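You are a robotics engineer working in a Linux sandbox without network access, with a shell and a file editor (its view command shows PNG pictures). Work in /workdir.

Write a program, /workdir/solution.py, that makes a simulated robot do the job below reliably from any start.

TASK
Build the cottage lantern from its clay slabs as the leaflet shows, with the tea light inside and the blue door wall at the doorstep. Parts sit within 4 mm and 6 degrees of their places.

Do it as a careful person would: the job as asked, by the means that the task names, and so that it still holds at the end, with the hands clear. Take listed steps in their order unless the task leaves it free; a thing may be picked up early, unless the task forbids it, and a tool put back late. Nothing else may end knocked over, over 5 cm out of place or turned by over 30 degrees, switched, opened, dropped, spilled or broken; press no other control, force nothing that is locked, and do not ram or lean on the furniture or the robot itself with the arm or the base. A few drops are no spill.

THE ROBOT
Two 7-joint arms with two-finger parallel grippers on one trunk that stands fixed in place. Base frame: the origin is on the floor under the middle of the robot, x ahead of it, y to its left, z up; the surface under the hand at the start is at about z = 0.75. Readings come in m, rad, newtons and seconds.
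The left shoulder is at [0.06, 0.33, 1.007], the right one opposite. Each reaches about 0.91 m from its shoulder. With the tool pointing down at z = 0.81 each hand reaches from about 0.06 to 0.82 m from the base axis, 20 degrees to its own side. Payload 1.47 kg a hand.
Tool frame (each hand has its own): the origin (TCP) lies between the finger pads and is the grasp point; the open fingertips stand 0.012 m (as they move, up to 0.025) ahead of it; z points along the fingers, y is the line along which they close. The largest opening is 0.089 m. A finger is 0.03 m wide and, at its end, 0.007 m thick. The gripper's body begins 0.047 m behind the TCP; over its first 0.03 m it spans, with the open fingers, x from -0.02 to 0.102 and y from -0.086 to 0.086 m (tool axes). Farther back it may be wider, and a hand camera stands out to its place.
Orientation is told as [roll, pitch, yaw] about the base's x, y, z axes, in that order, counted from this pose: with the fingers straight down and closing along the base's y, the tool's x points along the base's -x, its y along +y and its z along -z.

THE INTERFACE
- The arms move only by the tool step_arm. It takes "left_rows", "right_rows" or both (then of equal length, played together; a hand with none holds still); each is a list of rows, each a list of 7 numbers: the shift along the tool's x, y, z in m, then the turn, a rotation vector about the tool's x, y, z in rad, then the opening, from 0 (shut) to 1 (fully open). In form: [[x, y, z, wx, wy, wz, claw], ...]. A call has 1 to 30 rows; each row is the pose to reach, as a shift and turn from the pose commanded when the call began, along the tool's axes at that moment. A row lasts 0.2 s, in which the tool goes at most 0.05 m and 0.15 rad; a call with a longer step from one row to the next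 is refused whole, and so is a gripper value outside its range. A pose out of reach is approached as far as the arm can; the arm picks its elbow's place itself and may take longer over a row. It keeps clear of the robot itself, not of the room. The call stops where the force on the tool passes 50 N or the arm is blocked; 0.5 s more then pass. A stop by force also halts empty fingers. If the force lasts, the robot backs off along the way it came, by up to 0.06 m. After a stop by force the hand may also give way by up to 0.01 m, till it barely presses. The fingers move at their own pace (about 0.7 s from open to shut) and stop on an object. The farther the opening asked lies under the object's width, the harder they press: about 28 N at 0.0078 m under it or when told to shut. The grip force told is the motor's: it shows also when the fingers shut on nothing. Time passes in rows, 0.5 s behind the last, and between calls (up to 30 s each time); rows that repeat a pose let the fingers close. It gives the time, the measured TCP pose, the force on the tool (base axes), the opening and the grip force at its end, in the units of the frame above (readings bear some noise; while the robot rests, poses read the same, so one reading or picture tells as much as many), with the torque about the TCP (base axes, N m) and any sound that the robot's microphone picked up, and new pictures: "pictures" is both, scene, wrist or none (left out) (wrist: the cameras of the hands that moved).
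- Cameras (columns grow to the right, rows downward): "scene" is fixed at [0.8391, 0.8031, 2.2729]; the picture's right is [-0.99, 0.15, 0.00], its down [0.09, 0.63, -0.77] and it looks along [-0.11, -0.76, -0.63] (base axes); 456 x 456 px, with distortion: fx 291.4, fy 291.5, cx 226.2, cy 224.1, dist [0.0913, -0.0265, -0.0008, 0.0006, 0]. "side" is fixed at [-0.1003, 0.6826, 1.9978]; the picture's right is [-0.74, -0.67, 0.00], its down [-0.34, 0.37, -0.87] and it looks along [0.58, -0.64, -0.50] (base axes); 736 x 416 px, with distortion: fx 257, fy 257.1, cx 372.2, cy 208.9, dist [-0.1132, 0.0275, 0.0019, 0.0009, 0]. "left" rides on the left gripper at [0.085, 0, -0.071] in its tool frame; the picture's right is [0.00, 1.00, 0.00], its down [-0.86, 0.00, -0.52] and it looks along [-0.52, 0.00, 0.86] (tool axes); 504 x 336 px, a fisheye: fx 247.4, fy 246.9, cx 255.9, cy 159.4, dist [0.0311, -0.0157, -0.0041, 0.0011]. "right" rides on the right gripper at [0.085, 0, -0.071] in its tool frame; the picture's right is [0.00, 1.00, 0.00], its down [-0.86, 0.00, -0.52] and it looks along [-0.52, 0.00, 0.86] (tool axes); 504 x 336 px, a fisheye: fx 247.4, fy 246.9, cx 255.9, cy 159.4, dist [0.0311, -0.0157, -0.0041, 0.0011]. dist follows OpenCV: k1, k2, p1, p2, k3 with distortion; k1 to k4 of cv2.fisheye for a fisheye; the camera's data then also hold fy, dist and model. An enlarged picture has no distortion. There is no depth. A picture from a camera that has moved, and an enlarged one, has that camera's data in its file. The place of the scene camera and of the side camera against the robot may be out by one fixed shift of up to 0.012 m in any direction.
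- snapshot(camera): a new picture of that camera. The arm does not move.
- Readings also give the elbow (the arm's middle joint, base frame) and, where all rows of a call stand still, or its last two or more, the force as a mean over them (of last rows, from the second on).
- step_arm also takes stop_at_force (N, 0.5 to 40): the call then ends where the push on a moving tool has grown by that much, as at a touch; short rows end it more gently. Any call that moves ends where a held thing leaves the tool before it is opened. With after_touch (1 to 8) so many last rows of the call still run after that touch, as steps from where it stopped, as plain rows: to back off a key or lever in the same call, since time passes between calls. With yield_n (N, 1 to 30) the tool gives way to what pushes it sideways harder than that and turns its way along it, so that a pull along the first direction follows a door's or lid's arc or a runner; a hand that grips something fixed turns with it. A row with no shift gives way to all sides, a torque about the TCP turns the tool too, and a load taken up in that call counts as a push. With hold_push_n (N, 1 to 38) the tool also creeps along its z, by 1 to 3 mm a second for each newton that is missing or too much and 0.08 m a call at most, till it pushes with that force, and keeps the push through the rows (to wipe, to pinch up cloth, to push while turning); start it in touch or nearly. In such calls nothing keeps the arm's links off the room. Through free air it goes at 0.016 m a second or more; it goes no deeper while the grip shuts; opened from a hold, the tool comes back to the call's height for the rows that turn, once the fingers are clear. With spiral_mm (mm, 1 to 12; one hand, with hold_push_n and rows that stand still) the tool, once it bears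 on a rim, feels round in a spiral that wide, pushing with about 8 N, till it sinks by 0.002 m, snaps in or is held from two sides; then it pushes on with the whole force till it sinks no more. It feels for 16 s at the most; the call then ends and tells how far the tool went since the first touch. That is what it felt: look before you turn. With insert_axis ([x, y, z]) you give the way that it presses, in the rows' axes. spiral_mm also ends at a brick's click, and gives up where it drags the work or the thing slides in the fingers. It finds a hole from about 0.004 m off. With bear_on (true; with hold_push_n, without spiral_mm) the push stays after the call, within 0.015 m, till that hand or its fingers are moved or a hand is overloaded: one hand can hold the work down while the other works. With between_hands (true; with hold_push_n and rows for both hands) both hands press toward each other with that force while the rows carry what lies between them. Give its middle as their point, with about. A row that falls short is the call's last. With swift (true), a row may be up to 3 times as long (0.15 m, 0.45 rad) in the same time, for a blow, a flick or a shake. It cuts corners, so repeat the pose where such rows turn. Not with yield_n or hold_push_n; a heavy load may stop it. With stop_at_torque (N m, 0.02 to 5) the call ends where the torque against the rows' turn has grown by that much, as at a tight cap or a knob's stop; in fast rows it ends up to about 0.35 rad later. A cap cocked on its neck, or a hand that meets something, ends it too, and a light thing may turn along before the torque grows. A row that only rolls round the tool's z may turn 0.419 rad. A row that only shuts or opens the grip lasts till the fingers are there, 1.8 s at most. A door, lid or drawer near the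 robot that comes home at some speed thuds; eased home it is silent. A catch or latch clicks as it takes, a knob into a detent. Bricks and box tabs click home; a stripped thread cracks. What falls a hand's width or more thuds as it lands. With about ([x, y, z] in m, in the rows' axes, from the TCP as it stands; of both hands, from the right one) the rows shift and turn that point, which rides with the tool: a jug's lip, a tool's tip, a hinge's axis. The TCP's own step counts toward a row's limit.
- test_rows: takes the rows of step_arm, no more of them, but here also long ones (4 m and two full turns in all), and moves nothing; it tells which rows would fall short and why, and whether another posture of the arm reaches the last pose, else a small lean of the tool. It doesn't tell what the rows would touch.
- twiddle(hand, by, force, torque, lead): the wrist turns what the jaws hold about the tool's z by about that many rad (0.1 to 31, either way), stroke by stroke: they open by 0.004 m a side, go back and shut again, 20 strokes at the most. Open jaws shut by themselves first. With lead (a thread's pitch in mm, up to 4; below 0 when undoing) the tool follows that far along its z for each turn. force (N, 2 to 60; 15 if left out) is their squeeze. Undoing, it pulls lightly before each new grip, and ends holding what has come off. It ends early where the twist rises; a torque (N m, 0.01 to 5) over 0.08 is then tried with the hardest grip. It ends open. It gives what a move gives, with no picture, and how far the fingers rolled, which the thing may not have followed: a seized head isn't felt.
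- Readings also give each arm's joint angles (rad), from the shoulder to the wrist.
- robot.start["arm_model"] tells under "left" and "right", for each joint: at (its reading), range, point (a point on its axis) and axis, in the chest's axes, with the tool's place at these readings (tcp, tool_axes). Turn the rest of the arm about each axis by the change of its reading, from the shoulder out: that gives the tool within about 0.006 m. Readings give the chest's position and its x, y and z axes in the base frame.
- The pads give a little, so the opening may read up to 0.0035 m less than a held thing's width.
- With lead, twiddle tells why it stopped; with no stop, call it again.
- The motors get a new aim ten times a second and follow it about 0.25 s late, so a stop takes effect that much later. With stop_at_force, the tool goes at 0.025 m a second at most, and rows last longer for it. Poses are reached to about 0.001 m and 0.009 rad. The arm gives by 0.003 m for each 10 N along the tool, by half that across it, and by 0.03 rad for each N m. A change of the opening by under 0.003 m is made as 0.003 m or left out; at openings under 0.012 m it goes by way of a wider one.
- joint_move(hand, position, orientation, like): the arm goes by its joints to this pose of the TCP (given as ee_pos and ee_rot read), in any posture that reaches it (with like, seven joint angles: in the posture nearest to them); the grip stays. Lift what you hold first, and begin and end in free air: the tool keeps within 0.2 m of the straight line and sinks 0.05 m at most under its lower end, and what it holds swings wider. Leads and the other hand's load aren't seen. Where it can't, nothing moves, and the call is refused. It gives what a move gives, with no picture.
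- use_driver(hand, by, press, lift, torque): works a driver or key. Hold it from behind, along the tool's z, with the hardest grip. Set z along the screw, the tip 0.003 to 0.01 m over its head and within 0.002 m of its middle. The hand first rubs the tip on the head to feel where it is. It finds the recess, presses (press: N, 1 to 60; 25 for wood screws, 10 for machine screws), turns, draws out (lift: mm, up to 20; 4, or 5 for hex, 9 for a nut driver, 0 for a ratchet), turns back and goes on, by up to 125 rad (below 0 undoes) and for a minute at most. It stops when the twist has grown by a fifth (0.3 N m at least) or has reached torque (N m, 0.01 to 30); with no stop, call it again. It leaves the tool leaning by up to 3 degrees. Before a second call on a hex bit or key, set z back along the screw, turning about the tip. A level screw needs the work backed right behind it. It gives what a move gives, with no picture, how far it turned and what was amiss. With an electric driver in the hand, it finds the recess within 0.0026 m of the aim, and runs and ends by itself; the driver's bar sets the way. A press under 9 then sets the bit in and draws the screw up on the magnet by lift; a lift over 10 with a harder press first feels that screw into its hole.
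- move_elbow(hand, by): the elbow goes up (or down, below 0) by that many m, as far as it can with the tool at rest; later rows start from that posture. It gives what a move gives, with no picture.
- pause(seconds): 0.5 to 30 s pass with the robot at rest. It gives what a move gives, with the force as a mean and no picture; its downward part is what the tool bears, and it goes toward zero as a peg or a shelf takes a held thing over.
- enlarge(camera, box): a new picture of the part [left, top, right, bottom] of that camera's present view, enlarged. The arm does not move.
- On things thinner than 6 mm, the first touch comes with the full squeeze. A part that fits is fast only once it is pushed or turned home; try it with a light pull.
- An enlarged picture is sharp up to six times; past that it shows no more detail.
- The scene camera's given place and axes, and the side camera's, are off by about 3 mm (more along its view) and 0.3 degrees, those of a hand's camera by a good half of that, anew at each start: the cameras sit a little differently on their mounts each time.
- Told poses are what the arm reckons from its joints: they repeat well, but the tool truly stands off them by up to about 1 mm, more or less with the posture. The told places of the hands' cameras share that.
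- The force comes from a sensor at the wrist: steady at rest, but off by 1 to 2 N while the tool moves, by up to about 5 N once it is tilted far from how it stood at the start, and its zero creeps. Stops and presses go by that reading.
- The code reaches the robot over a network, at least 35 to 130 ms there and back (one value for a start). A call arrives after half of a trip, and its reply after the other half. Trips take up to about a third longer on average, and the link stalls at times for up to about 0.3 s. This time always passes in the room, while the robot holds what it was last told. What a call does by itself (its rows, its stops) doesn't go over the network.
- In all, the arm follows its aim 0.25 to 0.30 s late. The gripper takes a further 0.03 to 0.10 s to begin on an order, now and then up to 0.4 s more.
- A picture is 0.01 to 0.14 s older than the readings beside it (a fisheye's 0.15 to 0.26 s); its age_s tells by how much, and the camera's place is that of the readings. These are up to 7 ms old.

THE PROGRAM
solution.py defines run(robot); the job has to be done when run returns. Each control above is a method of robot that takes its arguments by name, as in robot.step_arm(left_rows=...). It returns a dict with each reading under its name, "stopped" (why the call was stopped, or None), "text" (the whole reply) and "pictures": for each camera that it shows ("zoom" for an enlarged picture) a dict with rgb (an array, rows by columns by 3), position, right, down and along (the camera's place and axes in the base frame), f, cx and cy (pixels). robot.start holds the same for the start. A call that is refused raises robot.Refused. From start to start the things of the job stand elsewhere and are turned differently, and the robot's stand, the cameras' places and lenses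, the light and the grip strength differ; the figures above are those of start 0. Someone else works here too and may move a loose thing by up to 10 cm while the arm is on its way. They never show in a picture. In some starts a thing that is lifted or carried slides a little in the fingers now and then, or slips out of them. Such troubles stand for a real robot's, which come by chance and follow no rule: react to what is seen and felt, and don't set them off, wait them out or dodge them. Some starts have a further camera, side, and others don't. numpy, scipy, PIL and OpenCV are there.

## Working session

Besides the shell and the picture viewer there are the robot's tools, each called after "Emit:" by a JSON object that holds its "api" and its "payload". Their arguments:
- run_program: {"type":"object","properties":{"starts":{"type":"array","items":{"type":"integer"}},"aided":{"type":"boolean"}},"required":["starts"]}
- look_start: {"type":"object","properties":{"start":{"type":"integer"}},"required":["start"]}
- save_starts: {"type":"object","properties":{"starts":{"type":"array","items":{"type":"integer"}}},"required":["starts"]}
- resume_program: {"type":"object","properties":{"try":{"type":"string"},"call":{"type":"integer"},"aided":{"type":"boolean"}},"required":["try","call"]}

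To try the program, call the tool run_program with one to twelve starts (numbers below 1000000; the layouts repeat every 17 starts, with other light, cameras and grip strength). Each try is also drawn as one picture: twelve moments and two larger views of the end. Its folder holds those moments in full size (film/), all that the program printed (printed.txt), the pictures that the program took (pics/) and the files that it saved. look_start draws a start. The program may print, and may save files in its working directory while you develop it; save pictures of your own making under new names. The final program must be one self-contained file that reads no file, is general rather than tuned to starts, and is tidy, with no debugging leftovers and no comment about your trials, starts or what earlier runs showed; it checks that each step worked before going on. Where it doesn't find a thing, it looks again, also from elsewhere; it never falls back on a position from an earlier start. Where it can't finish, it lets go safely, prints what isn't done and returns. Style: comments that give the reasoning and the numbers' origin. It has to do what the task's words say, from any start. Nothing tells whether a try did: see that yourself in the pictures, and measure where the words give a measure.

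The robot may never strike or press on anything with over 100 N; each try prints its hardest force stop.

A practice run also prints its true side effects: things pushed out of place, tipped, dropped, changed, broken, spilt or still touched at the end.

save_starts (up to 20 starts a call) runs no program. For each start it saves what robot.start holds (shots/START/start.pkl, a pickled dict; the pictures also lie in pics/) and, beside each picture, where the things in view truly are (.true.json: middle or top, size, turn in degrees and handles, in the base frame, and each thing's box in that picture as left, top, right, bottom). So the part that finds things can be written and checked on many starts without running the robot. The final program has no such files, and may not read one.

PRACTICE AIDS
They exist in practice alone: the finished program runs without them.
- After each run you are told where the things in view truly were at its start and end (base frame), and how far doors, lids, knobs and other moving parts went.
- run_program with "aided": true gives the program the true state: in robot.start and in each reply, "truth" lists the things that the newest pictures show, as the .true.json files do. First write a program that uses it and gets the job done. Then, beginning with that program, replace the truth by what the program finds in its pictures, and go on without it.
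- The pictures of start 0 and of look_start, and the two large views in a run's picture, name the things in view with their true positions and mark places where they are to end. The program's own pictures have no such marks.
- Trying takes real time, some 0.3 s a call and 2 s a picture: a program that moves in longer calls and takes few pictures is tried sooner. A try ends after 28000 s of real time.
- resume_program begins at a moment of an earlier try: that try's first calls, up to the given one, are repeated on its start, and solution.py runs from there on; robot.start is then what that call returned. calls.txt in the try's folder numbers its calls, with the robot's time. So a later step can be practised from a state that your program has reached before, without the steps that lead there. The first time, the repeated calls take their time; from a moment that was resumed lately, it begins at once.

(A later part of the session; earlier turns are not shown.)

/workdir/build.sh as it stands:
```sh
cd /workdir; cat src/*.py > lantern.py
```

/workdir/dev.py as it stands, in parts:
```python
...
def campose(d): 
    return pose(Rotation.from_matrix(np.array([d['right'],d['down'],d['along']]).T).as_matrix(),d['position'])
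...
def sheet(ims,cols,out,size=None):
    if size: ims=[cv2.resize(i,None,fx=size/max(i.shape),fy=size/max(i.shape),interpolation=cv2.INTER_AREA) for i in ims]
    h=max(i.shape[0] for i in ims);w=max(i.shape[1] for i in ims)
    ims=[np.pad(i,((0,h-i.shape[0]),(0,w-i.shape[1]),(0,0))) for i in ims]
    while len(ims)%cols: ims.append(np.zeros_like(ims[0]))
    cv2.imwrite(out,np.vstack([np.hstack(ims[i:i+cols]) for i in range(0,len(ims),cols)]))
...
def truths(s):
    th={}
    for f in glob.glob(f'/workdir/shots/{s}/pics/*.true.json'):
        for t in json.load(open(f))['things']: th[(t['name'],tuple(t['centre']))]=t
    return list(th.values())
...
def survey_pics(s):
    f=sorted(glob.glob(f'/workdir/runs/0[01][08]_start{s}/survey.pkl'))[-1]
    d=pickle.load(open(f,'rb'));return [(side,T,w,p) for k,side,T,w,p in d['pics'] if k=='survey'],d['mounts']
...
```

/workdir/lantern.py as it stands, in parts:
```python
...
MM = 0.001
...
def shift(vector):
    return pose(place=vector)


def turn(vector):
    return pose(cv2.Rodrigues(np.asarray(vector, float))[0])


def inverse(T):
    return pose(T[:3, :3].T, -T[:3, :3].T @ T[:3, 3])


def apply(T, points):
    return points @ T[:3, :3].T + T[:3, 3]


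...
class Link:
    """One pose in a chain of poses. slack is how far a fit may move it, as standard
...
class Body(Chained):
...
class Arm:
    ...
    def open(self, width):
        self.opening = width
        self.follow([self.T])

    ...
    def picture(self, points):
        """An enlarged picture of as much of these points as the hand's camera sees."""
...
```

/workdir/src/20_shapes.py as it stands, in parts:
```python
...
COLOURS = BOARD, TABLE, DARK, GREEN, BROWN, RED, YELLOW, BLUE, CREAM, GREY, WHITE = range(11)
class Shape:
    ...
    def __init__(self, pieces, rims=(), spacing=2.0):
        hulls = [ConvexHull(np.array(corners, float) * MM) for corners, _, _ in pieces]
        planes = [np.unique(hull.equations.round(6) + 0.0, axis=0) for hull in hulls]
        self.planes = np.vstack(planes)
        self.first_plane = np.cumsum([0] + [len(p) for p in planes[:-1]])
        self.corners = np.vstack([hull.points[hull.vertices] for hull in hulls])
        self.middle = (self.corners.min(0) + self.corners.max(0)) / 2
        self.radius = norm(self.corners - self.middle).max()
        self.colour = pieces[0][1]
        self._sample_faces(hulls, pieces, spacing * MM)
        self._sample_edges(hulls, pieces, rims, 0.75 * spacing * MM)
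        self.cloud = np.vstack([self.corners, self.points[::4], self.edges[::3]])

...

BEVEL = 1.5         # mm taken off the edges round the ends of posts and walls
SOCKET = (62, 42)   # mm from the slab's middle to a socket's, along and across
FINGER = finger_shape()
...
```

```bash
cd /workdir && cat src/30_views.py src/40_fit.py src/45_view.py
```

```text
# ------------------------------------------------------------------ pictures

FAINT = 0.05   # a step in tone (log brightness over two pixels) that is only just an edge


def sample(image, pixels):
    """The image's values at these (column, row) places, given as a 2-d array of places."""
    return cv2.remap(image, pixels.astype(np.float32), None, cv2.INTER_LINEAR,
                     borderMode=cv2.BORDER_REPLICATE)


# ------------------------------------------------------------------ fitting shapes to edges

class Link:
    """One pose in a chain of poses. slack is how far a fit may move it, as standard
    deviations along (mm) and about (degrees) its own x, y and z; without it, it stays."""

    def __init__(self, T, slack=None):
        self.T, self.first = T.copy(), T.copy()
        self.slack = None if slack is None else np.array(slack) * np.repeat([MM, DEG], 3)

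    def moved(self):
        change = inverse(self.first) @ self.T
        return np.r_[change[:3, 3], rotvec(change)]


class Chained:
    """Something whose pose is the product of a chain of links."""

    def __init__(self, chain):
        self.chain = [link if isinstance(link, Link) else Link(link) for link in chain]

    @property
    def T(self):
        return reduce(np.matmul, [link.T for link in self.chain])


class Body(Chained):
    def __init__(self, shape, *chain):
        super().__init__(chain)
        self.shape = shape
        self.support = 0.0   # after a fit: the share of its edges that the pictures bear out
        self.seen = 0.0      # after a fit: the length of its edges that were in view


def hidden(points, eye, bodies):
    """Which points one of the bodies hides from the eye."""
    result = np.zeros(len(points), bool)
    ways, ranges = unit(points - eye), norm(points - eye)
    for body in bodies:
        T, shape = body.T, body.shape
        middle = apply(T, shape.middle) - eye
        near = (~result & (norm(np.cross(ways, middle)) < shape.radius)
                & (ranges > norm(middle) - shape.radius))
        if near.any():
            back = inverse(T)
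            result[near] = shape.hides(apply(back, points[near]), apply(back, eye))
    return result


class Trace:
    """A body's visible edges in one view, with the picture's nearest edges across each."""

    MOST = 260   # samples: more would only repeat one another

    def __init__(self, body, view, bodies, reach):
        self.body, self.view = body, view
        shape, T, eye = body.shape, body.T, view.T[:3, 3]
        to_eye = unit(apply(inverse(T), eye) - shape.edges)
        facing = np.array([(shape.left * to_eye).sum(1), (shape.right * to_eye).sum(1)])
        outline = facing[0] * facing[1] < 0
        bend = (shape.left * shape.right).sum(1)
        crease = (facing.min(0) > 0.05) & (bend < 0.6)
        wanted = np.where(shape.is_rim, facing[0] > 0.1, outline | crease)
        index = np.flatnonzero(wanted & view.shows(apply(T, shape.edges), 4))
        in_view, index = len(index), index[:2 * self.MOST]
        tangent = unit(np.cross(shape.left[index], shape.right[index]))
        bisector = unit(shape.left[index] + shape.right[index])
        outward = unit(np.cross(tangent, to_eye[index]))
        outward *= np.sign((outward * bisector).sum(1) + 1e-9)[:, None]
        # A rounded edge shows inside the sharp corner: go to its arc's middle, then outward.
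        radius, outline = shape.rounding[index, None], outline[index]
        points = (shape.edges[index] - radius * bisector / np.sqrt((1 + bend[index, None]) / 2)
                  + radius * np.where(outline[:, None], outward, bisector))
        lifted = shape.edges[index] + 0.15 * MM * (bisector + to_eye[index])
        keep = ~hidden(apply(T, lifted), eye, bodies) & (np.abs((tangent * to_eye[index]).sum(1)) < 0.97)
        self.length = keep.sum() * shape.edge_spacing * in_view / max(len(index), 1)
        keep = np.flatnonzero(keep)[:self.MOST]
        self.index, self.points, self.outline = index[keep], points[keep], outline[keep]
        if len(keep):
            self._search(tangent[keep], outward[keep], reach)

    def _search(self, tangent, outward, reach):
        view, T = self.view, self.body.T
        self.pixels, depth = view.project(apply(T, self.points))
        along = unit(view.project(apply(T, self.points + MM * tangent))[0] - self.pixels)
        self.across = along[:, ::-1] * [1, -1]
        out = view.project(apply(T, self.points + MM * outward))[0] - self.pixels
        self.across *= np.sign((self.across * out).sum(1) + 1e-9)[:, None]
        self.scale = depth / view.f   # metres a pixel
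        span = int(np.clip(2.5 * reach / np.median(self.scale), 5, 60))
        steps = np.arange(-span - 2, span + 3)
        grid = self.pixels[:, None] + steps[None, :, None] * self.across[:, None]
        profile = sum(sample(view.smooth, grid + k * along[:, None]) for k in (-2, 0, 2)) / 3
        slope = norm(profile[:, 2:] - profile[:, :-2])
        before, here, after = slope[:, :-2], slope[:, 1:-1], slope[:, 2:]
        # Ratios make an edge as strong in shade as in light. Hue counts double, since shadows
        # draw edges in brightness alone.
        ratio = np.log((profile[:, 3:-1] + 30) / (profile[:, 1:-3] + 30))
        step = ((2 * ratio - ratio.mean(2, keepdims=True)) ** 2).mean(2)
        strength = np.where((here > before) & (here >= after), step / (step + FAINT ** 2), 0)
        spot = steps[2:-2] + (before - after) / (2 * (before - 2 * here + after) - 1e-9)
        strength *= self._colour_agrees(grid[:, 2:-2])
        best = np.argsort(-strength * np.exp(-(steps[2:-2] / span) ** 2), axis=1)[:, :5]
        self.strength = np.take_along_axis(strength, best, 1)
        self.spots = np.take_along_axis(spot, best, 1)

    def _colour_agrees(self, grid):
        return 1.0

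    def match(self, width):
        """Each sample's way to its likeliest edge (m), and how sure that edge is."""
        points = apply(self.body.T, self.points)
        offset = ((self.view.project(points)[0] - self.pixels) * self.across).sum(1)
        gaps = (self.spots - offset[:, None]) * self.scale[:, None]
        spread = np.hypot(width, 0.6 * self.scale)[:, None]
        likely = self.strength * np.exp(-0.5 * (gaps / spread) ** 2)
        best = likely.argmax(1)[:, None]
        return points, np.take_along_axis(gaps, best, 1)[:, 0], np.take_along_axis(likely, best, 1)[:, 0]

    def equations(self, width, columns):
        """Weighted rows of the linearised fit: how each free link moves each sample."""
        points, gaps, likely = self.match(width)
        camera = self.view.T
        local = apply(inverse(camera), points)
        pull = np.c_[self.across, -(self.across * local[:, :2]).sum(1) / local[:, 2]] @ camera[:3, :3].T
        rows = np.zeros((len(points), 6 * len(columns)))
        for sign, chain in ((1, self.body.chain), (-1, self.view.chain)):
            T = np.eye(4)
            for link in chain:
                T = T @ link.T
                if link in columns:
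                    twist = np.cross(points - T[:3, 3], pull)
                    rows[:, columns[link]] += sign * np.c_[pull @ T[:3, :3], twist @ T[:3, :3]]
        # Errors are alike along about 15 mm of an edge, so samples nearer than that share a vote.
        votes = min(1.0, self.length / (15 * MM) / len(points))
        error = np.hypot(np.hypot(0.1 * MM, 0.3 * self.scale), 0.3 * width)
        weight = np.sqrt(votes * np.where(self.outline, 1, 0.5) * likely / (likely + 0.15)) / error
        return rows * weight[:, None], gaps * weight


def fit(bodies, views, others=(), reach=1.5 * MM):
    """Move the free links of bodies and views till the edges agree; others only hide.

    reach is about how far off the bodies may be at first; the search narrows from there.
    """
    links = [link for item in (*bodies, *views) for link in item.chain if link.slack is not None]
    links = list(dict.fromkeys(links))
    columns = {link: slice(6 * k, 6 * k + 6) for k, link in enumerate(links)}
    prior = np.concatenate([link.slack for link in links]) ** -2.0
    for width in np.geomspace(reach, 0.35 * MM, 2 + int(reach > MM) + int(reach > 2.5 * MM)):
        traces = [Trace(body, view, [*bodies, *others, *view.hiders], width)
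                  for body in bodies for view in views]
        traces = [trace for trace in traces if len(trace.points)]
        for narrowing in (1, 0.8, 0.6, 0.5):
            normal = np.diag(prior)
            right = -prior * np.concatenate([link.moved() for link in links])
            for trace in traces:
                rows, gaps = trace.equations(width * narrowing, columns)
                normal, right = normal + rows.T @ rows, right + rows.T @ gaps
            step = np.linalg.solve(normal, right)
            for link, column in columns.items():
                link.T = link.T @ shift(step[column][:3]) @ turn(step[column][3:])
    for body in bodies:
        own = [trace for trace in traces if trace.body is body]
        body.seen = sum(trace.length for trace in own)
        body.support = sum(trace.length * trace.match(0.3 * MM)[2].mean() for trace in own) / (body.seen + 1e-9)
    return traces


class View(Chained):
    """An enlarged (hence undistorted) picture and the chain of poses that leads to its camera."""

    def __init__(self, picture, chain, hiders=()):
        super().__init__(chain)
        self.hiders = list(hiders)
        self.f, self.centre = picture["f"], np.array([picture["cx"], picture["cy"]])
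        self.rgb = picture["rgb"]
        self.size = np.array(self.rgb.shape[1::-1])
        self.smooth = cv2.GaussianBlur(self.rgb.astype(np.float32), (0, 0), 0.8)

    def project(self, points):
        local = apply(inverse(self.T), points)
        depth = np.maximum(local[..., 2], 1e-3)
        return self.centre + self.f * local[..., :2] / depth[..., None], depth

    def shows(self, points, margin=0):
        pixels, depth = self.project(points)
        return ((pixels > margin) & (pixels < self.size - 1 - margin)).all(-1) & (depth > 0.02)
```

```bash
cd /workdir && cat src/60_arm.py dev.py survey_sol.py
```

```text
# ------------------------------------------------------------------ one arm

DOWN = pose(np.diag([-1.0, 1, -1]))   # the tool's axes at roll = pitch = yaw = 0
FULL_WIDTH = 0.0888                   # the opening that claw = 1 gives
STRETCH = 0.640                       # shoulder to wrist; the arm's model gives 0.649 at most


class Trouble(Exception):
    """A move or a check failed; the caller looks again and tries anew."""


def camera_pose(picture):
    axes = np.column_stack([picture[name] for name in ("right", "down", "along")])
    return pose(Rotation.from_matrix(axes).as_matrix(), picture["position"])


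def between(a, b, stride, swing=0.12):
    """Poses from a (left out) to b, no more than stride (m) and swing (rad) apart."""
    way, spin = b[:3, 3] - a[:3, 3], rotvec(inverse(a) @ b)
    count = int(max(norm(way) / stride, norm(spin) / swing)) + 1
    return [shift(way * k / count) @ a @ turn(spin * k / count) for k in range(1, count + 1)]


class Kinematics:
    """The arm's joints as robot.start tells them. All methods take many postures at once."""

    def __init__(self, start, side):
        model = start["arm_model"][side]
        chest = pose(np.transpose(start["chest axes"]), start["chest position"])
        self.zero, self.range = np.array(model["at"]), np.array(model["range"])
        self.pivots = apply(chest, np.array(model["point"]))
        self.axes = unit(np.array(model["axis"]) @ chest[:3, :3].T)
        self.tool = chest @ pose(np.transpose(model["tool_axes"]), model["tcp"])
        self.shoulder = self.pivots[0]
        self.twists = np.zeros((7, 4, 4))
        self.twists[:, :3, :3] = np.cross(np.eye(3), self.axes[:, None])
        self.twists[:, :3, 3] = np.cross(self.pivots, self.axes)

    def forward(self, q):
        """The tool's poses, and each joint's pivot and axis."""
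        T, pivots, axes = np.tile(np.eye(4), (len(q), 1, 1)), [], []
        for twist, pivot, axis, angle in zip(self.twists, self.pivots, self.axes, (q - self.zero).T):
            pivots.append(T[:, :3, :3] @ pivot + T[:, :3, 3])
            axes.append(T[:, :3, :3] @ axis)
            angle = angle[:, None, None]
            T = T @ (np.eye(4) + np.sin(angle) * twist + (1 - np.cos(angle)) * (twist @ twist))
        return T @ self.tool, np.stack(pivots, 1), np.stack(axes, 1)

    def wrist(self, poses):
        """Roughly where the wrist is: 0.247 m up the tool, then 0.076 m toward the shoulder."""
        z = poses[..., :3, 2]
        back = poses[..., :3, 3] - 0.247 * z
        aside = self.shoulder + 0.2 * Z - back
        return back + 0.076 * unit(aside - z * (aside * z).sum(-1, keepdims=True))

    def solve(self, poses):
        """Postures with the elbow up for these poses, and whether each is safely in range."""
        poses = np.asarray(poses)
        out = self.wrist(poses) - self.shoulder
        q = np.tile([0, 0.3, 0, 1.6, 0, 1.2, 0], (len(poses), 1))
        q[:, 0] = np.arctan2(out[:, 1], out[:, 0]) * self.axes[0, 2]
        free = np.array([1, 1, 0, 1, 1, 1, 1])   # the third joint would swing the elbow aside
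        for attempt in range(24):
            T, pivots, axes = self.forward(q)
            spin = Rotation.from_matrix(poses[:, :3, :3] @ T[:, :3, :3].transpose(0, 2, 1)).as_rotvec()
            error = np.c_[poses[:, :3, 3] - T[:, :3, 3], 0.3 * spin]
            if attempt < 2:
                q[:, 6] += (spin * axes[:, 6]).sum(1)
                continue
            J = np.concatenate([np.cross(axes, T[:, None, :3, 3] - pivots), 0.3 * axes], 2) * free[:, None]
            step = np.linalg.solve(J @ J.transpose(0, 2, 1) + 2e-4 * np.eye(7), J @ error[..., None])[..., 0]
            q += step / np.maximum(1, np.abs(step).max(1, keepdims=True) / 0.35)
            q[:, :6] = np.clip(q[:, :6], self.range[:6, 0] + 0.15, self.range[:6, 1] - 0.15)
        q[:, 6] = (q[:, 6] + np.pi) % (2 * np.pi) - np.pi
        # The robot puts its elbow elsewhere, which shifts the last joint: keep it off its ends.
        return q, ((norm(error) < MM) & (np.abs(q[:, 6]) < self.range[6, 1] - 0.2)
                   & (norm(pivots[:, 5] - self.shoulder) < STRETCH))


class Arm:
    def __init__(self, robot, side):
        self.robot, self.side = robot, side
        self.joints = Kinematics(robot.start, side)
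        self.outward = np.sign(self.joints.shoulder[1])
        self.opening = FULL_WIDTH   # the opening asked for
        self.held = None            # the thing in the hand
        self.grip = None            # its pose in the tool's axes
        self._read(robot.start)
        self.lens = robot.start["pictures"][side]
        self.told_mount = inverse(self.T) @ camera_pose(self.lens)
        self.mount = self.told_mount

    def _read(self, reply):
        axes = Rotation.from_euler("xyz", reply[self.side + "_ee_rot"]).as_matrix()
        self.T = pose(axes, reply[self.side + "_ee_pos"]) @ DOWN
        self.q = np.array(reply[self.side + "_joint angles"])
        self.width = reply[self.side + "_width"]
        self.force = np.array(reply[self.side + "_force"])

    def _rows(self, poses):
        steps = [inverse(self.T) @ T for T in poses]
        claw = min(1.0, self.opening / FULL_WIDTH)
        return {self.side + "_rows": [[*map(float, (*T[:3, 3], *rotvec(T), claw))] for T in steps]}

    def follow(self, poses, **options):
        """Go through the poses, a row each, and rest a row so that pictures are sharp.

        Returns why the robot stopped, or None. Calls are cut at 22 rows, where the turn
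        since the call's start is still under half a circle.
        """
        poses = [*poses, poses[-1]]
        for first in range(0, len(poses), 22):
            part = poses[first:first + 22]
            reply = self.robot.step_arm(**self._rows(part), **options)
            self._read(reply)
            if reply["stopped"]:
                return reply["stopped"]
            miss = inverse(part[-1]) @ self.T
            if norm(miss[:3, 3]) > 8 * MM or norm(rotvec(miss)) > 3 * DEG:
                return "out of reach"
        return None

    def go(self, T, stride=0.03, **options):
        return self.follow(between(self.T, T, stride), **options)

    def would_reach(self, poses):
        """Ask the robot, without moving, whether it can follow these poses."""
        picks = np.unique(np.linspace(0, len(poses) - 1, 30).round().astype(int))
        reply = self.robot.test_rows(**self._rows([poses[k] for k in picks]))
        return not any("fall short" in key for key in reply)

    def swing(self, T, q):
        """Go to a pose by the joints, for a change of posture."""
        angles = Rotation.from_matrix((T @ DOWN)[:3, :3]).as_euler("xyz")
        try:
            reply = self.robot.joint_move(hand=self.side, position=T[:3, 3].tolist(),
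                                          orientation=angles.tolist(), like=q.tolist())
        except self.robot.Refused as refusal:
            return str(refusal)
        self._read(reply)
        return reply["stopped"]

    def open(self, width):
        self.opening = width
        self.follow([self.T])

    def facing(self, eye, target, right):
        """The tool's pose that puts the camera at eye, with target in the picture's upper
        half (15 degrees over its axis), where the fingers hide nothing."""
        return frame(target - eye, right, eye) @ turn(-15 * DEG * X) @ inverse(self.mount)

    def picture(self, points):
        """An enlarged picture of as much of these points as the hand's camera sees."""
        lens, local = self.lens, apply(inverse(self.T @ self.mount), points)
        angle = np.arctan2(norm(local[:, :2]), local[:, 2])
        radius = lens["f"] * angle * np.polyval([*lens["dist"][::-1], 1], np.minimum(angle, 1.2) ** 2)
        pixels = [lens["cx"], lens["cy"]] + radius[:, None] * unit(local[:, :2])
        size = np.array(lens["rgb"].shape[1::-1])
        low, high = np.clip(pixels.min(0), 0, size), np.clip(pixels.max(0), 0, size)
        half = np.maximum((high - low) / 2, size[0] / 12)   # sharp up to six times
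        middle = np.clip((low + high) / 2, half, size - half)
        box = [int(round(v)) for v in (*(middle - half), *(middle + half))]
        return self.robot.enlarge(camera=self.side, box=box)["pictures"]["zoom"]
from lantern import *
import json,glob,os
def loadpic(n):
    d=json.load(open(n+'.json'));d['rgb']=np.ascontiguousarray(cv2.imread(n+'.png')[...,::-1]);return d
def campose(d): 
    return pose(Rotation.from_matrix(np.array([d['right'],d['down'],d['along']]).T).as_matrix(),d['position'])
def overlay(view,traces,k=1,gamma=.7,label=''):
    im=(255*(view.rgb[...,::-1]/255.)**gamma).astype('u1');im=cv2.resize(im,None,fx=k,fy=k,interpolation=cv2.INTER_CUBIC)
    for t in traces:
        if t.view is not view: continue
        P,g,l=t.match(.3*MM);u=view.project(P)[0]
        for p,ll in zip(u,l):
            cv2.circle(im,(int((p[0]+.5)*k*16-8),int((p[1]+.5)*k*16-8)),16,(0,255,0) if ll>.4 else (0,0,255),-1,cv2.LINE_AA,4)
    cv2.putText(im,label,(3,14),0,.5,(255,255,0),1)
    return im
def sheet(ims,cols,out,size=None):
    if size: ims=[cv2.resize(i,None,fx=size/max(i.shape),fy=size/max(i.shape),interpolation=cv2.INTER_AREA) for i in ims]
    h=max(i.shape[0] for i in ims);w=max(i.shape[1] for i in ims)
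    ims=[np.pad(i,((0,h-i.shape[0]),(0,w-i.shape[1]),(0,0))) for i in ims]
    while len(ims)%cols: ims.append(np.zeros_like(ims[0]))
    cv2.imwrite(out,np.vstack([np.hstack(ims[i:i+cols]) for i in range(0,len(ims),cols)]))
NAMES={'green floor slab':'floor slab','battery tea light':'tea light','brown corner post':'corner post','crested roof piece':'crested roof'}
def truth_pose(t):
    kind=NAMES.get(t['name'],t['name']);sh=SHAPES[kind]
    return kind,shift(t['centre'])@turn(Z*t['yaw']*DEG)@shift(-sh.middle)
def truths(s):
    th={}
    for f in glob.glob(f'/workdir/shots/{s}/pics/*.true.json'):
        for t in json.load(open(f))['things']: th[(t['name'],tuple(t['centre']))]=t
    return list(th.values())
import pickle
def survey_pics(s):
    f=sorted(glob.glob(f'/workdir/runs/0[01][08]_start{s}/survey.pkl'))[-1]
    d=pickle.load(open(f,'rb'));return [(side,T,w,p) for k,side,T,w,p in d['pics'] if k=='survey'],d['mounts']
def ortho(view,z,xr=(.25,1.0),yr=(-.65,.55),res=.001):
    x,y=np.meshgrid(np.arange(xr[1],xr[0],-res),np.arange(yr[1],yr[0],-res),indexing='ij')
    P=np.stack([x,y,np.full_like(x,z)],-1);u=view.project(P)[0]
    return sample(np.ascontiguousarray(view.rgb[...,::-1]),u),view.shows(P)
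import sys,pickle; sys.path.insert(0,'/workdir')
from lantern import *
np.set_printoptions(precision=2,suppress=True,linewidth=150)
def run(robot):
    out=[]
    arms={s:Arm(robot,s) for s in('left','right')}
    def home(a):
        T=shift([.36,.48*a.outward,1.08])@turn(Z*(np.pi))@DOWN
        q,ok=a.joints.solve([T]);a.swing(T,q[0])
    for a in arms.values(): home(a)
    for side,cols in (('right',((.52,-.5),(.62,-.25))),('left',((.52,0.),(.62,.25)))):
        a=arms[side]
        for k,(x,y) in enumerate(cols):
            for tx in (.72,.43):
                tgt=np.array([tx,y,.76]);T=a.facing(np.array([x,y,1.17]),tgt,-Y)
                q,ok=a.joints.solve([T]);r=a.swing(T,q[0]);a.follow([a.T])
                if r: print(r)
                p=a.picture(tgt+np.array(box(.19,.3,0)));out.append(('survey',side,a.T,a.width,p))
                if k==1:
                    p=a.picture(apply(a.T,np.array(box(.018,.06,(-.02,.016)))));out.append(('fingers',side,a.T,a.width,p))
        home(a)
    pickle.dump(dict(pics=out,mounts={s:a.told_mount for s,a in arms.items()}),open('survey.pkl','wb'))
```

View /workdir/start0/pics/000_scene.png

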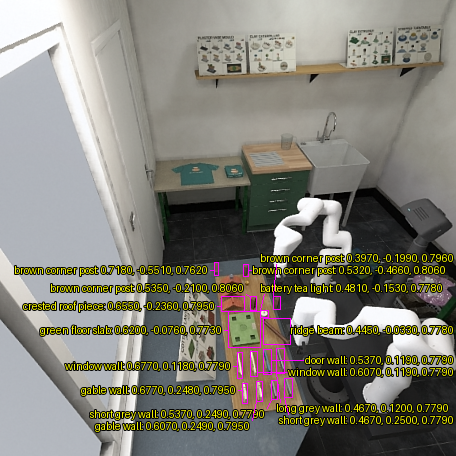

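```bash
cd /workdir && cat col.py && ls v | head -100 && cat runs/010_start1/calls.txt | head -40
```

```text
from dev import *
def tip(w): return (25.2-55+np.sqrt(55**2-(w/MM/2-9)**2))*MM
def feats(rgb):
    l=np.log(rgb.astype('f')+8);return np.stack([l[...,0]-l[...,1],l[...,1]-l[...,2],l.mean(-1)],-1)
data=[]
for s in (0,1,2,3,6,8,11,16):
    pics,m=survey_pics(s)
    mounts={sd:Link(m[sd],[2,2,2,.15,.15,.15]) for sd in m};vs=[]
    for sd,_,w,p in pics:
        tool=Link(campose(p)@inverse(m[sd]),[.4,.4,.4,.07,.07,.07])
        v=View(p,[tool,mounts[sd]],[Body(FINGER,tool,turn(Z*k*np.pi)@shift([0,w/2,tip(w)])) for k in(0,1)]);v.side=sd;vs.append(v)
    B=[]
    for t in truths(s):
        if t['tilt']==0:
            k,T=truth_pose(t);B.append(Body(SHAPES[k],Link(T,[.5,.5,.3,.05,.05,.5])));B[-1].kind=k
    fit(B,vs,reach=3*MM)
    lg=[b for b in B if b.kind=='long grey wall'][0].T
    board=Body(SHAPES['board'],Link(lg@turn(Z*90*DEG)@shift([.11,-.19,-.01]),[10,10,.1,.01,.01,1]));fit([board],vs,B,reach=8*MM)
    print(s,np.round([b.support for b in B],1),board.support,(inverse(lg)@board.T)[:3,3].round(3))
    for i,v in enumerate(vs):
        F=feats(v.smooth);eye=v.T[:3,3]
        for b in B+[board]:
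            sh=b.shape;P=apply(b.T,sh.points);N=sh.normals@b.T[:3,:3].T
            c=(N*unit(eye-P)).sum(1);k=np.flatnonzero((c>.15)&v.shows(P,3))[:400]
            k=k[~hidden(P[k]+N[k]*.3*MM,eye,B+v.hiders)]
            if len(k):
                f=sample(F,v.project(P[k])[0][None])[0]
                data+=[(s,v.side=='left',i,sh.colours[j],c[j],N[j,2],*ff) for j,ff in zip(k,f)]
        P=apply(board.T,np.c_[np.random.uniform(-.05,.3,200),np.random.choice([-1,1],200)*np.random.uniform(.41,.46,200),np.zeros(200)]);P=P[v.shows(P,3)]
        if len(P): data+=[(s,v.side=='left',i,TABLE,1,1,*ff) for ff in sample(F,v.project(P)[0][None])[0]]
D=np.array(data,float);np.save('col.npy',D)
a.png
b.png
c.png
d.png
m0.png
m1.png
m2.png
m3.png
1 4.4 s joint_move
2 7.5 s joint_move
3 9.3 s joint_move
4 10.3 s step_arm
5 10.4 s enlarge
6 12.2 s joint_move
7 13.1 s step_arm
8 13.2 s enlarge
9 14.8 s joint_move
10 15.8 s step_arm
11 15.8 s enlarge
12 15.9 s enlarge
13 17.9 s joint_move
14 18.9 s step_arm
15 18.9 s enlarge
16 19.0 s enlarge
17 21.4 s joint_move
18 24.3 s joint_move
19 25.3 s step_arm
20 25.4 s enlarge
21 27.0 s joint_move
22 28.0 s step_arm
23 28.0 s enlarge
24 29.8 s joint_move
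25 30.8 s step_arm
26 30.9 s enlarge
27 31.0 s enlarge
28 33.0 s joint_move
29 34.0 s step_arm
30 34.0 s enlarge
31 34.1 s enlarge
32 35.9 s joint_move
```

```bash
cd /workdir && cat > t7.py <<'E'
from dev import *
import sys
s=int(sys.argv[1])
pics,m=survey_pics(s)
sheet([p['rgb'][...,::-1] for _,_,_,p in pics],4,'v/a.png')
E
python t7.py 1
```

```text
(no output)
```

View /workdir/v/a.png

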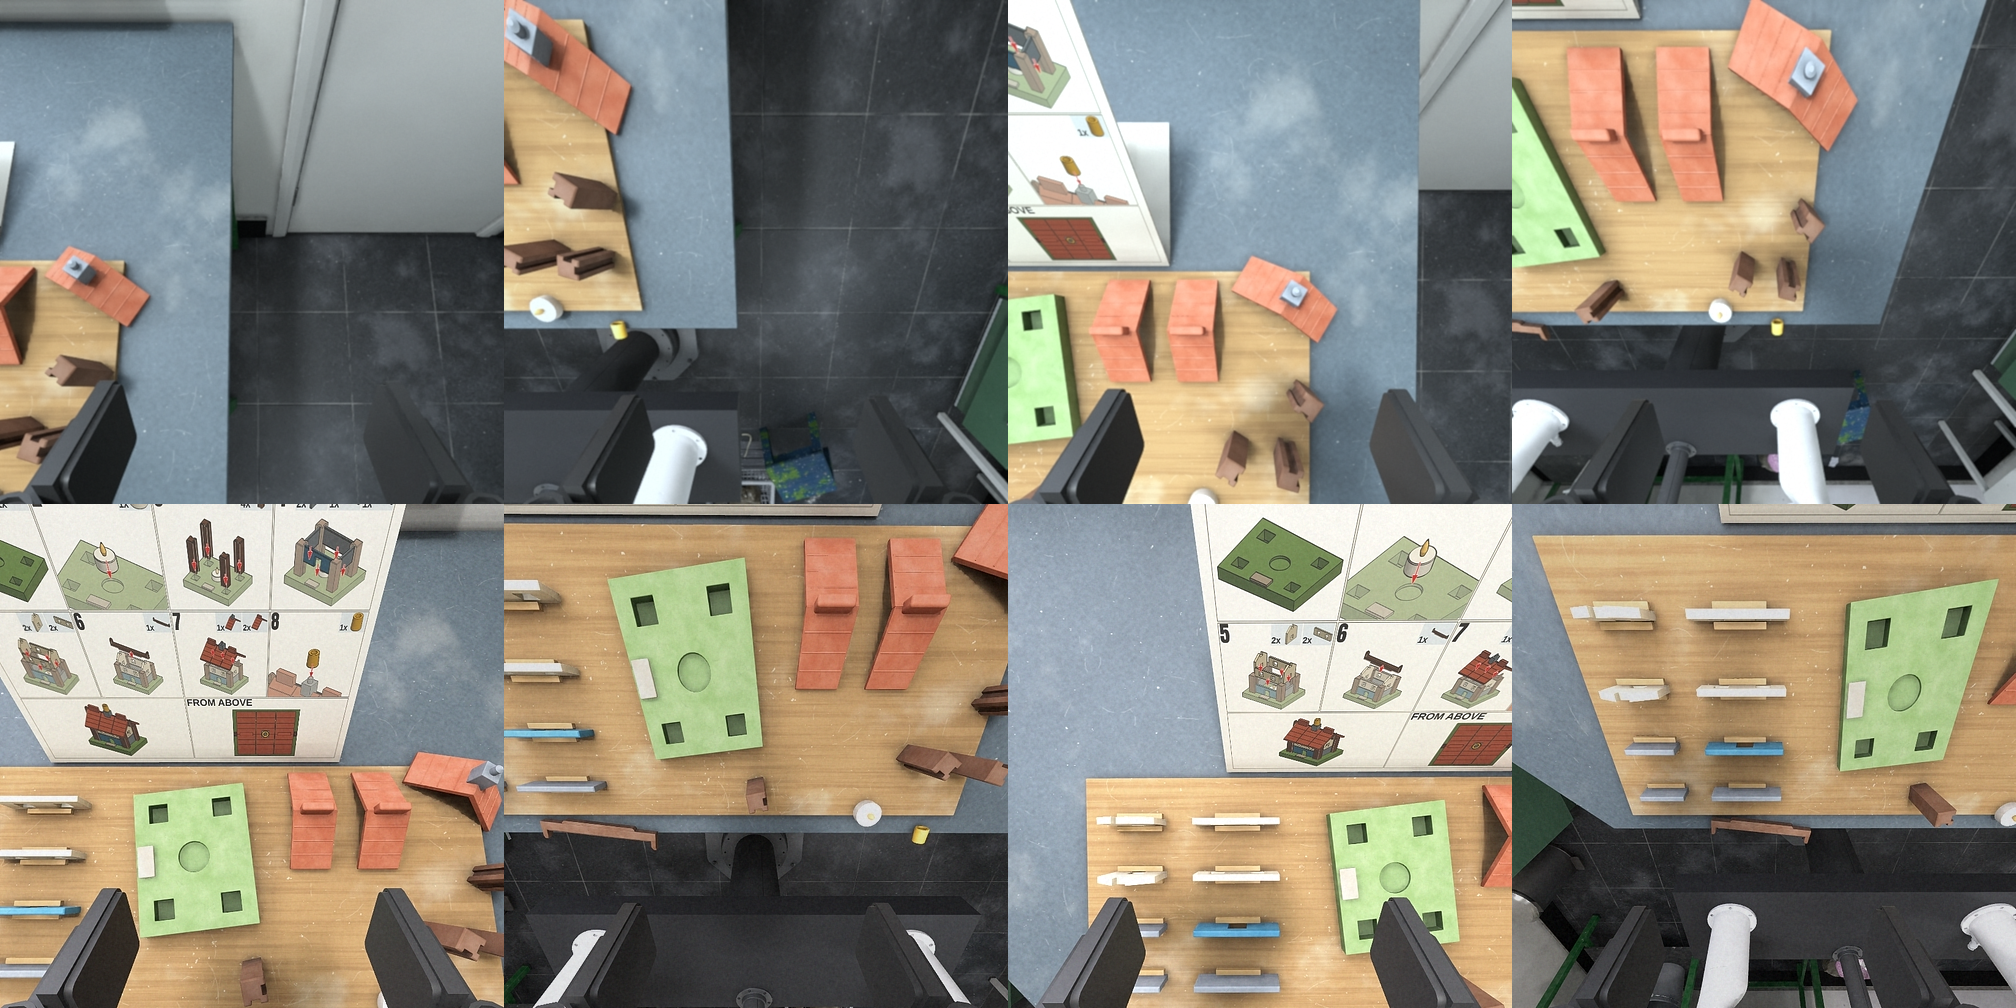

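```bash
cd /workdir && cat > t8.py <<'E'
from dev import *
ab={'green floor slab':'slab','battery tea light':'tea','brown corner post':'post','crested roof piece':'roof','ridge beam':'beam'}
for s in range(17):
    o=[]
    for t in sorted(truths(s),key=lambda t:t['name']):
        if t['name'] in ab or t['name']=='door wall':
            c=np.array(t['centre'])*1000
            o.append(f"{ab.get(t['name'],'door')}({c[0]:.0f},{c[1]:.0f},{c[2]:.0f} y{t['yaw']:.0f}"+(f" t{t['tilt']:.0f}" if t['tilt'] else '')+')')
    print(s,' '.join(o))
E
python t8.py
```

```text
0 tea(481,-153,778 y165) post(532,-466,806 y-31) post(397,-199,796 y54) post(535,-210,806 y-40) post(718,-551,762 y-7 t90) roof(655,-236,795 y-90) door(537,119,779 y-90) slab(620,-76,773 y-90) beam(445,-33,778 y-56)
1 tea(387,-176,778 y-171) post(539,-304,806 y-125) post(462,-285,806 y74) post(470,-221,806 y-32) post(427,-4,806 y11) roof(620,-80,795 y-90) door(500,275,779 y-90) slab(567,72,773 y-173) beam(347,253,757 y83 t90)
2 tea(482,-168,778 y-16) post(433,20,806 y5) post(478,-528,762 y-151 t90) post(601,-500,796 y14) post(415,-310,796 y-172) roof(670,-230,795 y-90) door(550,125,779 y-90) slab(633,-25,773 y176) beam(396,-163,757 y-95 t90)
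3 tea(461,-199,773 y-178 t19) post(688,-415,806 y87) post(564,-349,806 y109) post(574,-164,806 y164) post(638,-342,806 y-2) roof(718,-261,795 y-90) door(597,94,779 y-90) slab(683,-101,773 y-90) beam(526,-183,778 y86)
4 tea(487,-161,778 y-15) post(762,135,806 y41) post(557,-398,796 y-12) post(486,-321,806 y78) post(489,-7,806 y-179) roof(720,-130,795 y-90) door(600,225,779 y-90) slab(632,6,773 y-91) beam(487,126,778 y-98)
5 tea(432,-203,778 y46) post(433,-316,806 y34) post(524,-31,806 y-94) post(476,-404,806 y105) post(529,-290,806 y134) roof(666,-171,795 y-90) door(546,184,779 y-90) slab(631,-11,773 y-90) beam(481,-11,778 y-90)
6 tea(488,-170,778 y171) post(556,-256,806 y134) post(411,-113,796 y125) post(625,-505,762 y-14 t90) post(413,-284,796 y0) roof(668,-216,795 y-179) door(546,164,779 y-90) slab(632,-30,773 y-90) beam(527,2,778 y-94)
7 tea(405,-283,778 y133) post(428,-206,806 y80) post(535,-441,806 y15) post(453,-420,806 y110) post(389,-409,806 y78) roof(590,-267,795 y87) door(484,64,779 y-89) slab(557,-118,773 y12) beam(392,-107,778 y90)
8 tea(484,-313,778 y62) post(682,-416,806 y-166) post(533,-486,762 y-3 t90) post(598,-178,806 y97) post(576,-383,806 y-64) roof(720,-180,795 y-90) door(600,175,779 y-90) slab(685,-20,773 y-90) beam(499,91,778 y92)
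9 tea(361,-241,778 y33) post(543,-555,762 y136 t90) post(477,-551,796 y-48) post(609,-514,796 y28) post(375,-408,806 y-8) roof(555,-257,795 y-90) door(437,99,779 y-90) slab(487,-71,773 y96) beam(371,-96,778 y-90)
10 tea(367,-279,774 y-90 t29) post(388,-129,806 y154) post(433,-503,762 y-119 t90) post(491,-272,806 y-113) post(600,-430,806 y25) roof(618,-196,795 y-90) door(496,158,779 y-90) slab(549,-40,773 y-104) beam(432,-37,778 y-90)
11 tea(420,-309,778 y-162) post(541,-510,762 y-180 t90) post(493,-399,806 y-12) post(472,-520,762 y-178 t90) post(665,-533,762 y-176 t90) roof(614,-213,795 y-90) door(492,142,779 y-90) slab(578,-53,773 y-90) beam(436,-80,778 y-96)
12 tea(466,-173,774 y-39 t23) post(652,-481,762 y165 t90) post(487,-52,806 y-76) post(578,-400,806 y142) post(522,-407,806 y-80) roof(720,-180,795 y-90) door(600,175,779 y-90) slab(648,-29,773 y101) beam(535,-20,778 y-90)
13 tea(440,-252,778 y-174) post(493,-273,806 y-166) post(514,36,806 y-131) post(450,-333,806 y-115) post(690,-315,806 y-61) roof(654,-154,795 y-91) door(539,203,779 y-91) slab(621,7,773 y-91) beam(471,9,778 y-91)
14 tea(419,-249,778 y-105) post(423,54,806 y-64) post(775,-359,796 y108) post(524,-463,806 y-131) post(452,-438,806 y156) roof(656,-234,795 y-90) door(538,122,779 y-90) slab(622,-74,773 y-90) beam(472,-73,778 y-90)
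15 tea(408,-215,774 y-178 t26) post(520,-184,806 y-44) post(512,-10,806 y45) post(546,-438,796 y91) post(645,-310,806 y-95) roof(659,-154,795 y-89) door(535,199,779 y-89) slab(622,5,773 y-89) beam(472,4,778 y-89)
16 tea(310,-83,773 y-161 t22) post(338,43,806 y2) post(431,-253,806 y-83) post(581,-100,806 y-96) post(507,-455,762 y-178 t90) roof(364,-297,795 y9) door(441,199,779 y-89) slab(505,20,773 y2) beam(378,3,778 y-89)
```

```bash
cd /workdir && cat > src/30_views.py <<'E'


# ------------------------------------------------------------------ pictures and colours

FAINT = 0.05   # a step in tone (log brightness over two pixels) that is only just an edge

# Each material's tone in light and in shade, less the wooden board's. Taking the board as
# the zero removes a camera's colour cast. A tone is (log red/green, log green/blue, log brightness).
TONES = {
    BOARD: [(-.01, -.03, .20), (.03, .07, -.55)], TABLE: [(-.28, -.37, .10), (-.27, -.35, -.60)],
    DARK: [(-.20, -.30, -1.0), (-.20, -.30, -2.5)], GREEN: [(-.35, .00, .20), (-.28, .17, -1.1)],
    BROWN: [(.05, -.15, -.10), (.13, -.07, -1.3)], RED: [(.25, -.08, .00), (.40, -.03, -1.0)],
    YELLOW: [(-.10, .33, .10), (.13, .62, -.80)], BLUE: [(-.64, -.50, .10), (-.59, -.43, -1.0)],
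    CREAM: [(-.19, -.31, .40), (-.07, -.10, -.35)], GREY: [(-.24, -.38, .20), (-.17, -.29, -.80)],
    WHITE: [(-.22, -.35, .45), (-.09, -.17, -.30)],
}
TONE_SPREAD = np.float32([0.04, 0.05, 0.15])


def tones(rgb):
    logs = np.log(rgb + np.float32(8))   # the 8 keeps the grain of black parts from counting
    return logs @ np.float32([[1, 0, 1 / 3], [-1, 1, 1 / 3], [0, -1, 1 / 3]])


def wood_tone(pictures):
    """The board's tone in one camera: the commonest among the warm, middling bright pixels."""
    found = np.vstack([tones(picture["rgb"][::4, ::4]).reshape(-1, 3) for picture in pictures])
    middle = np.array([0.23, 0.36, 5.13])
    for spread in (4, 2, 1.5):
        near = (np.abs(found - middle) < spread * TONE_SPREAD).all(1)
        if near.any():
            middle = np.median(found[near], axis=0)
    return np.float32(middle)


def sample(image, pixels):
    """The image's values at these (column, row) places, given as a 2-d array of places."""
    return cv2.remap(image, pixels.astype(np.float32), None, cv2.INTER_LINEAR,
                     borderMode=cv2.BORDER_REPLICATE)
E
cat > src/45_view.py <<'E'


class View(Chained):
    """An enlarged (hence undistorted) picture and the chain of poses that leads to its camera."""

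    def __init__(self, picture, chain, hiders=()):
        super().__init__(chain)
        self.hiders = list(hiders)
        self.f, self.centre = picture["f"], np.array([picture["cx"], picture["cy"]])
        self.size = np.array(picture["rgb"].shape[1::-1])
        self.smooth = cv2.GaussianBlur(picture["rgb"].astype(np.float32), (0, 0), 0.8)
        self.evidence = None

    def project(self, points):
        local = apply(inverse(self.T), points)
        depth = np.maximum(local[..., 2], 1e-3)
        return self.centre + self.f * local[..., :2] / depth[..., None], depth

    def shows(self, points, margin=0):
        pixels, depth = self.project(points)
        return ((pixels > margin) & (pixels < self.size - 1 - margin)).all(-1) & (depth > 0.02)

    def at_height(self, pixels, height):
        """Where the pixels' rays reach this height."""
        T = self.T
        rays = np.c_[(pixels - self.centre) / self.f, np.ones(len(pixels))] @ T[:3, :3].T
        return T[:3, 3] + rays * ((height - T[2, 3]) / np.minimum(rays[:, 2], -0.05))[:, None]

    def covered(self, body, grow=0):
        """The pixels that the body covers, grown by so many."""
        mask = np.zeros(self.size[::-1], np.uint8)
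        for corners in body.shape.pieces:
            pixels, depth = self.project(apply(body.T, corners))
            if (depth > 0.01).sum() > 2:
                cv2.fillConvexPoly(mask, cv2.convexHull(pixels[depth > 0.01].round().astype(np.int32)), 1)
        return cv2.dilate(mask, np.ones((2 * grow + 1,) * 2, np.uint8)) > 0

    def classify(self, wood, board=None):
        """Set evidence[colour]: +1 where a pixel has that colour, -1 where it shows the ground,
        and a little under 0 where it shows another part, which might stand in front."""
        tone = (tones(self.smooth) - wood) / TONE_SPREAD
        chance = np.zeros((len(COLOURS), *tone.shape[:2]), np.float32)
        for colour, ends in TONES.items():
            lit, shaded = np.float32(ends) / TONE_SPREAD
            way = shaded - lit
            off = tone - lit - np.clip((tone - lit) @ way / (way @ way), 0, 1)[..., None] * way
            wide = {YELLOW: 3, BLUE: 3, GREEN: 2, DARK: 2}.get(colour, 1)   # no other tone lies near these
            chance[colour] = (1 + np.einsum("ijk,ijk->ij", off, off) / (6 * wide)) ** -4.5
        chance[BOARD] *= 3
        chance[TABLE] *= 3 if board is None else np.where(self.covered(board), 0, 3)
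        # Cream and white are too alike to tell apart by tone; their shapes do that.
        chance[CREAM], chance[WHITE] = np.maximum(chance[CREAM], chance[WHITE]), 0
        chance /= chance.sum(0) + 0.002
        chance[WHITE] = chance[CREAM]
        parts = chance[GREEN:WHITE].sum(0)
        self.evidence = 1.3 * chance - 0.3 - 0.7 * (1 - parts)
        self.evidence[BOARD] = 2 * chance[BOARD] - 1 + parts
        for finger in self.hiders:
            self.evidence[:, self.covered(finger, 6)] = 0

    def claim(self, body, colours=COLOURS):
        """The body accounts for these colours where it is seen: they speak for nothing else."""
        mask = self.covered(body, 2)
        for colour in colours:
            self.evidence[colour][mask] = np.minimum(self.evidence[colour][mask], 0)
E
python - <<'E'
import re
s=open('/workdir/src/20_shapes.py').read()
s=s.replace("""        self.corners = np.vstack([hull.points[hull.vertices] for hull in hulls])
""","""        self.pieces = [hull.points[hull.vertices] for hull in hulls]
        self.corners = np.vstack(self.pieces)
""")
s=s.replace('''BEVEL = 1.5 ''','''def tip(width):
    """How far the pads' tips stand ahead of the TCP: they swing on links 55 mm long."""
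    return (25.2 - 55 + np.sqrt(55 ** 2 - (width / MM / 2 - 9) ** 2)) * MM


BEVEL = 1.5 ''')
open('/workdir/src/20_shapes.py','w').write(s)
s=open('/workdir/dev.py').read()
s=s.replace("view.rgb[...,::-1]/255.","view.smooth[...,::-1]/255.").replace("np.ascontiguousarray(view.rgb[...,::-1])","np.ascontiguousarray(view.smooth[...,::-1]).astype('u1')")
s+='''
PAL=np.array([(200,170,110),(90,110,130),(0,0,0),(0,200,0),(120,60,20),(255,0,0),(255,255,0),(0,80,255),(255,255,255),(200,0,200),(255,255,255)],'u1')[:,::-1]
def classmap(v):
    e=v.evidence;k=e[GREEN:WHITE].argmax(0)+GREEN;m=e[GREEN:WHITE].max(0)
    im=np.where((m>0)[...,None],PAL[k],np.where((e[BOARD]>0.3)[...,None],PAL[0],60)).astype('u1');return im
def survey_views(s):
    pics,m=survey_pics(s)
    mounts={sd:Link(m[sd],[1.5,1.5,1.5,.15,.15,.15]) for sd in m};vs=[]
    wood={sd:wood_tone([p for q,_,_,p in pics if q==sd]) for sd in m}
    for sd,_,w,p in pics:
        tool=Link(campose(p)@inverse(m[sd]),[.4,.4,.4,.07,.07,.07])
        v=View(p,[tool,mounts[sd]],[Body(FINGER,tool,turn(Z*k*np.pi)@shift([0,w/2,tip(w)])) for k in(0,1)]);v.side=sd;v.wood=wood[sd];vs.append(v)
    return vs
'''
open('/workdir/dev.py','w').write(s)
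E
sh build.sh; cat > t9.py <<'E'
from dev import *
import time
ims=[]
for s in (1,3,11,16):
    vs=survey_views(s);print(vs[0].wood,vs[-1].wood)
    t=time.time()
    for v in vs: v.classify(v.wood)
    print(time.time()-t)
    ims+=[classmap(vs[k]) for k in (2,3,4,7)]
sheet(ims,4,'v/a.png',400)
E
python t9.py
```

```text
[0.14753532 0.30095243 5.220265  ] [0.2017994 0.3262968 5.0745354]
0.870842456817627
[0.23361492 0.3689952  5.0715947 ] [0.15415096 0.31766272 5.126408  ]
0.7913169860839844
[0.2028203  0.34937572 5.0313983 ] [0.17645645 0.34937572 5.0642614 ]
0.8047740459442139
[0.20860577 0.35965538 5.1521297 ] [0.18778372 0.3500352  5.222052  ]
0.7891569137573242
```

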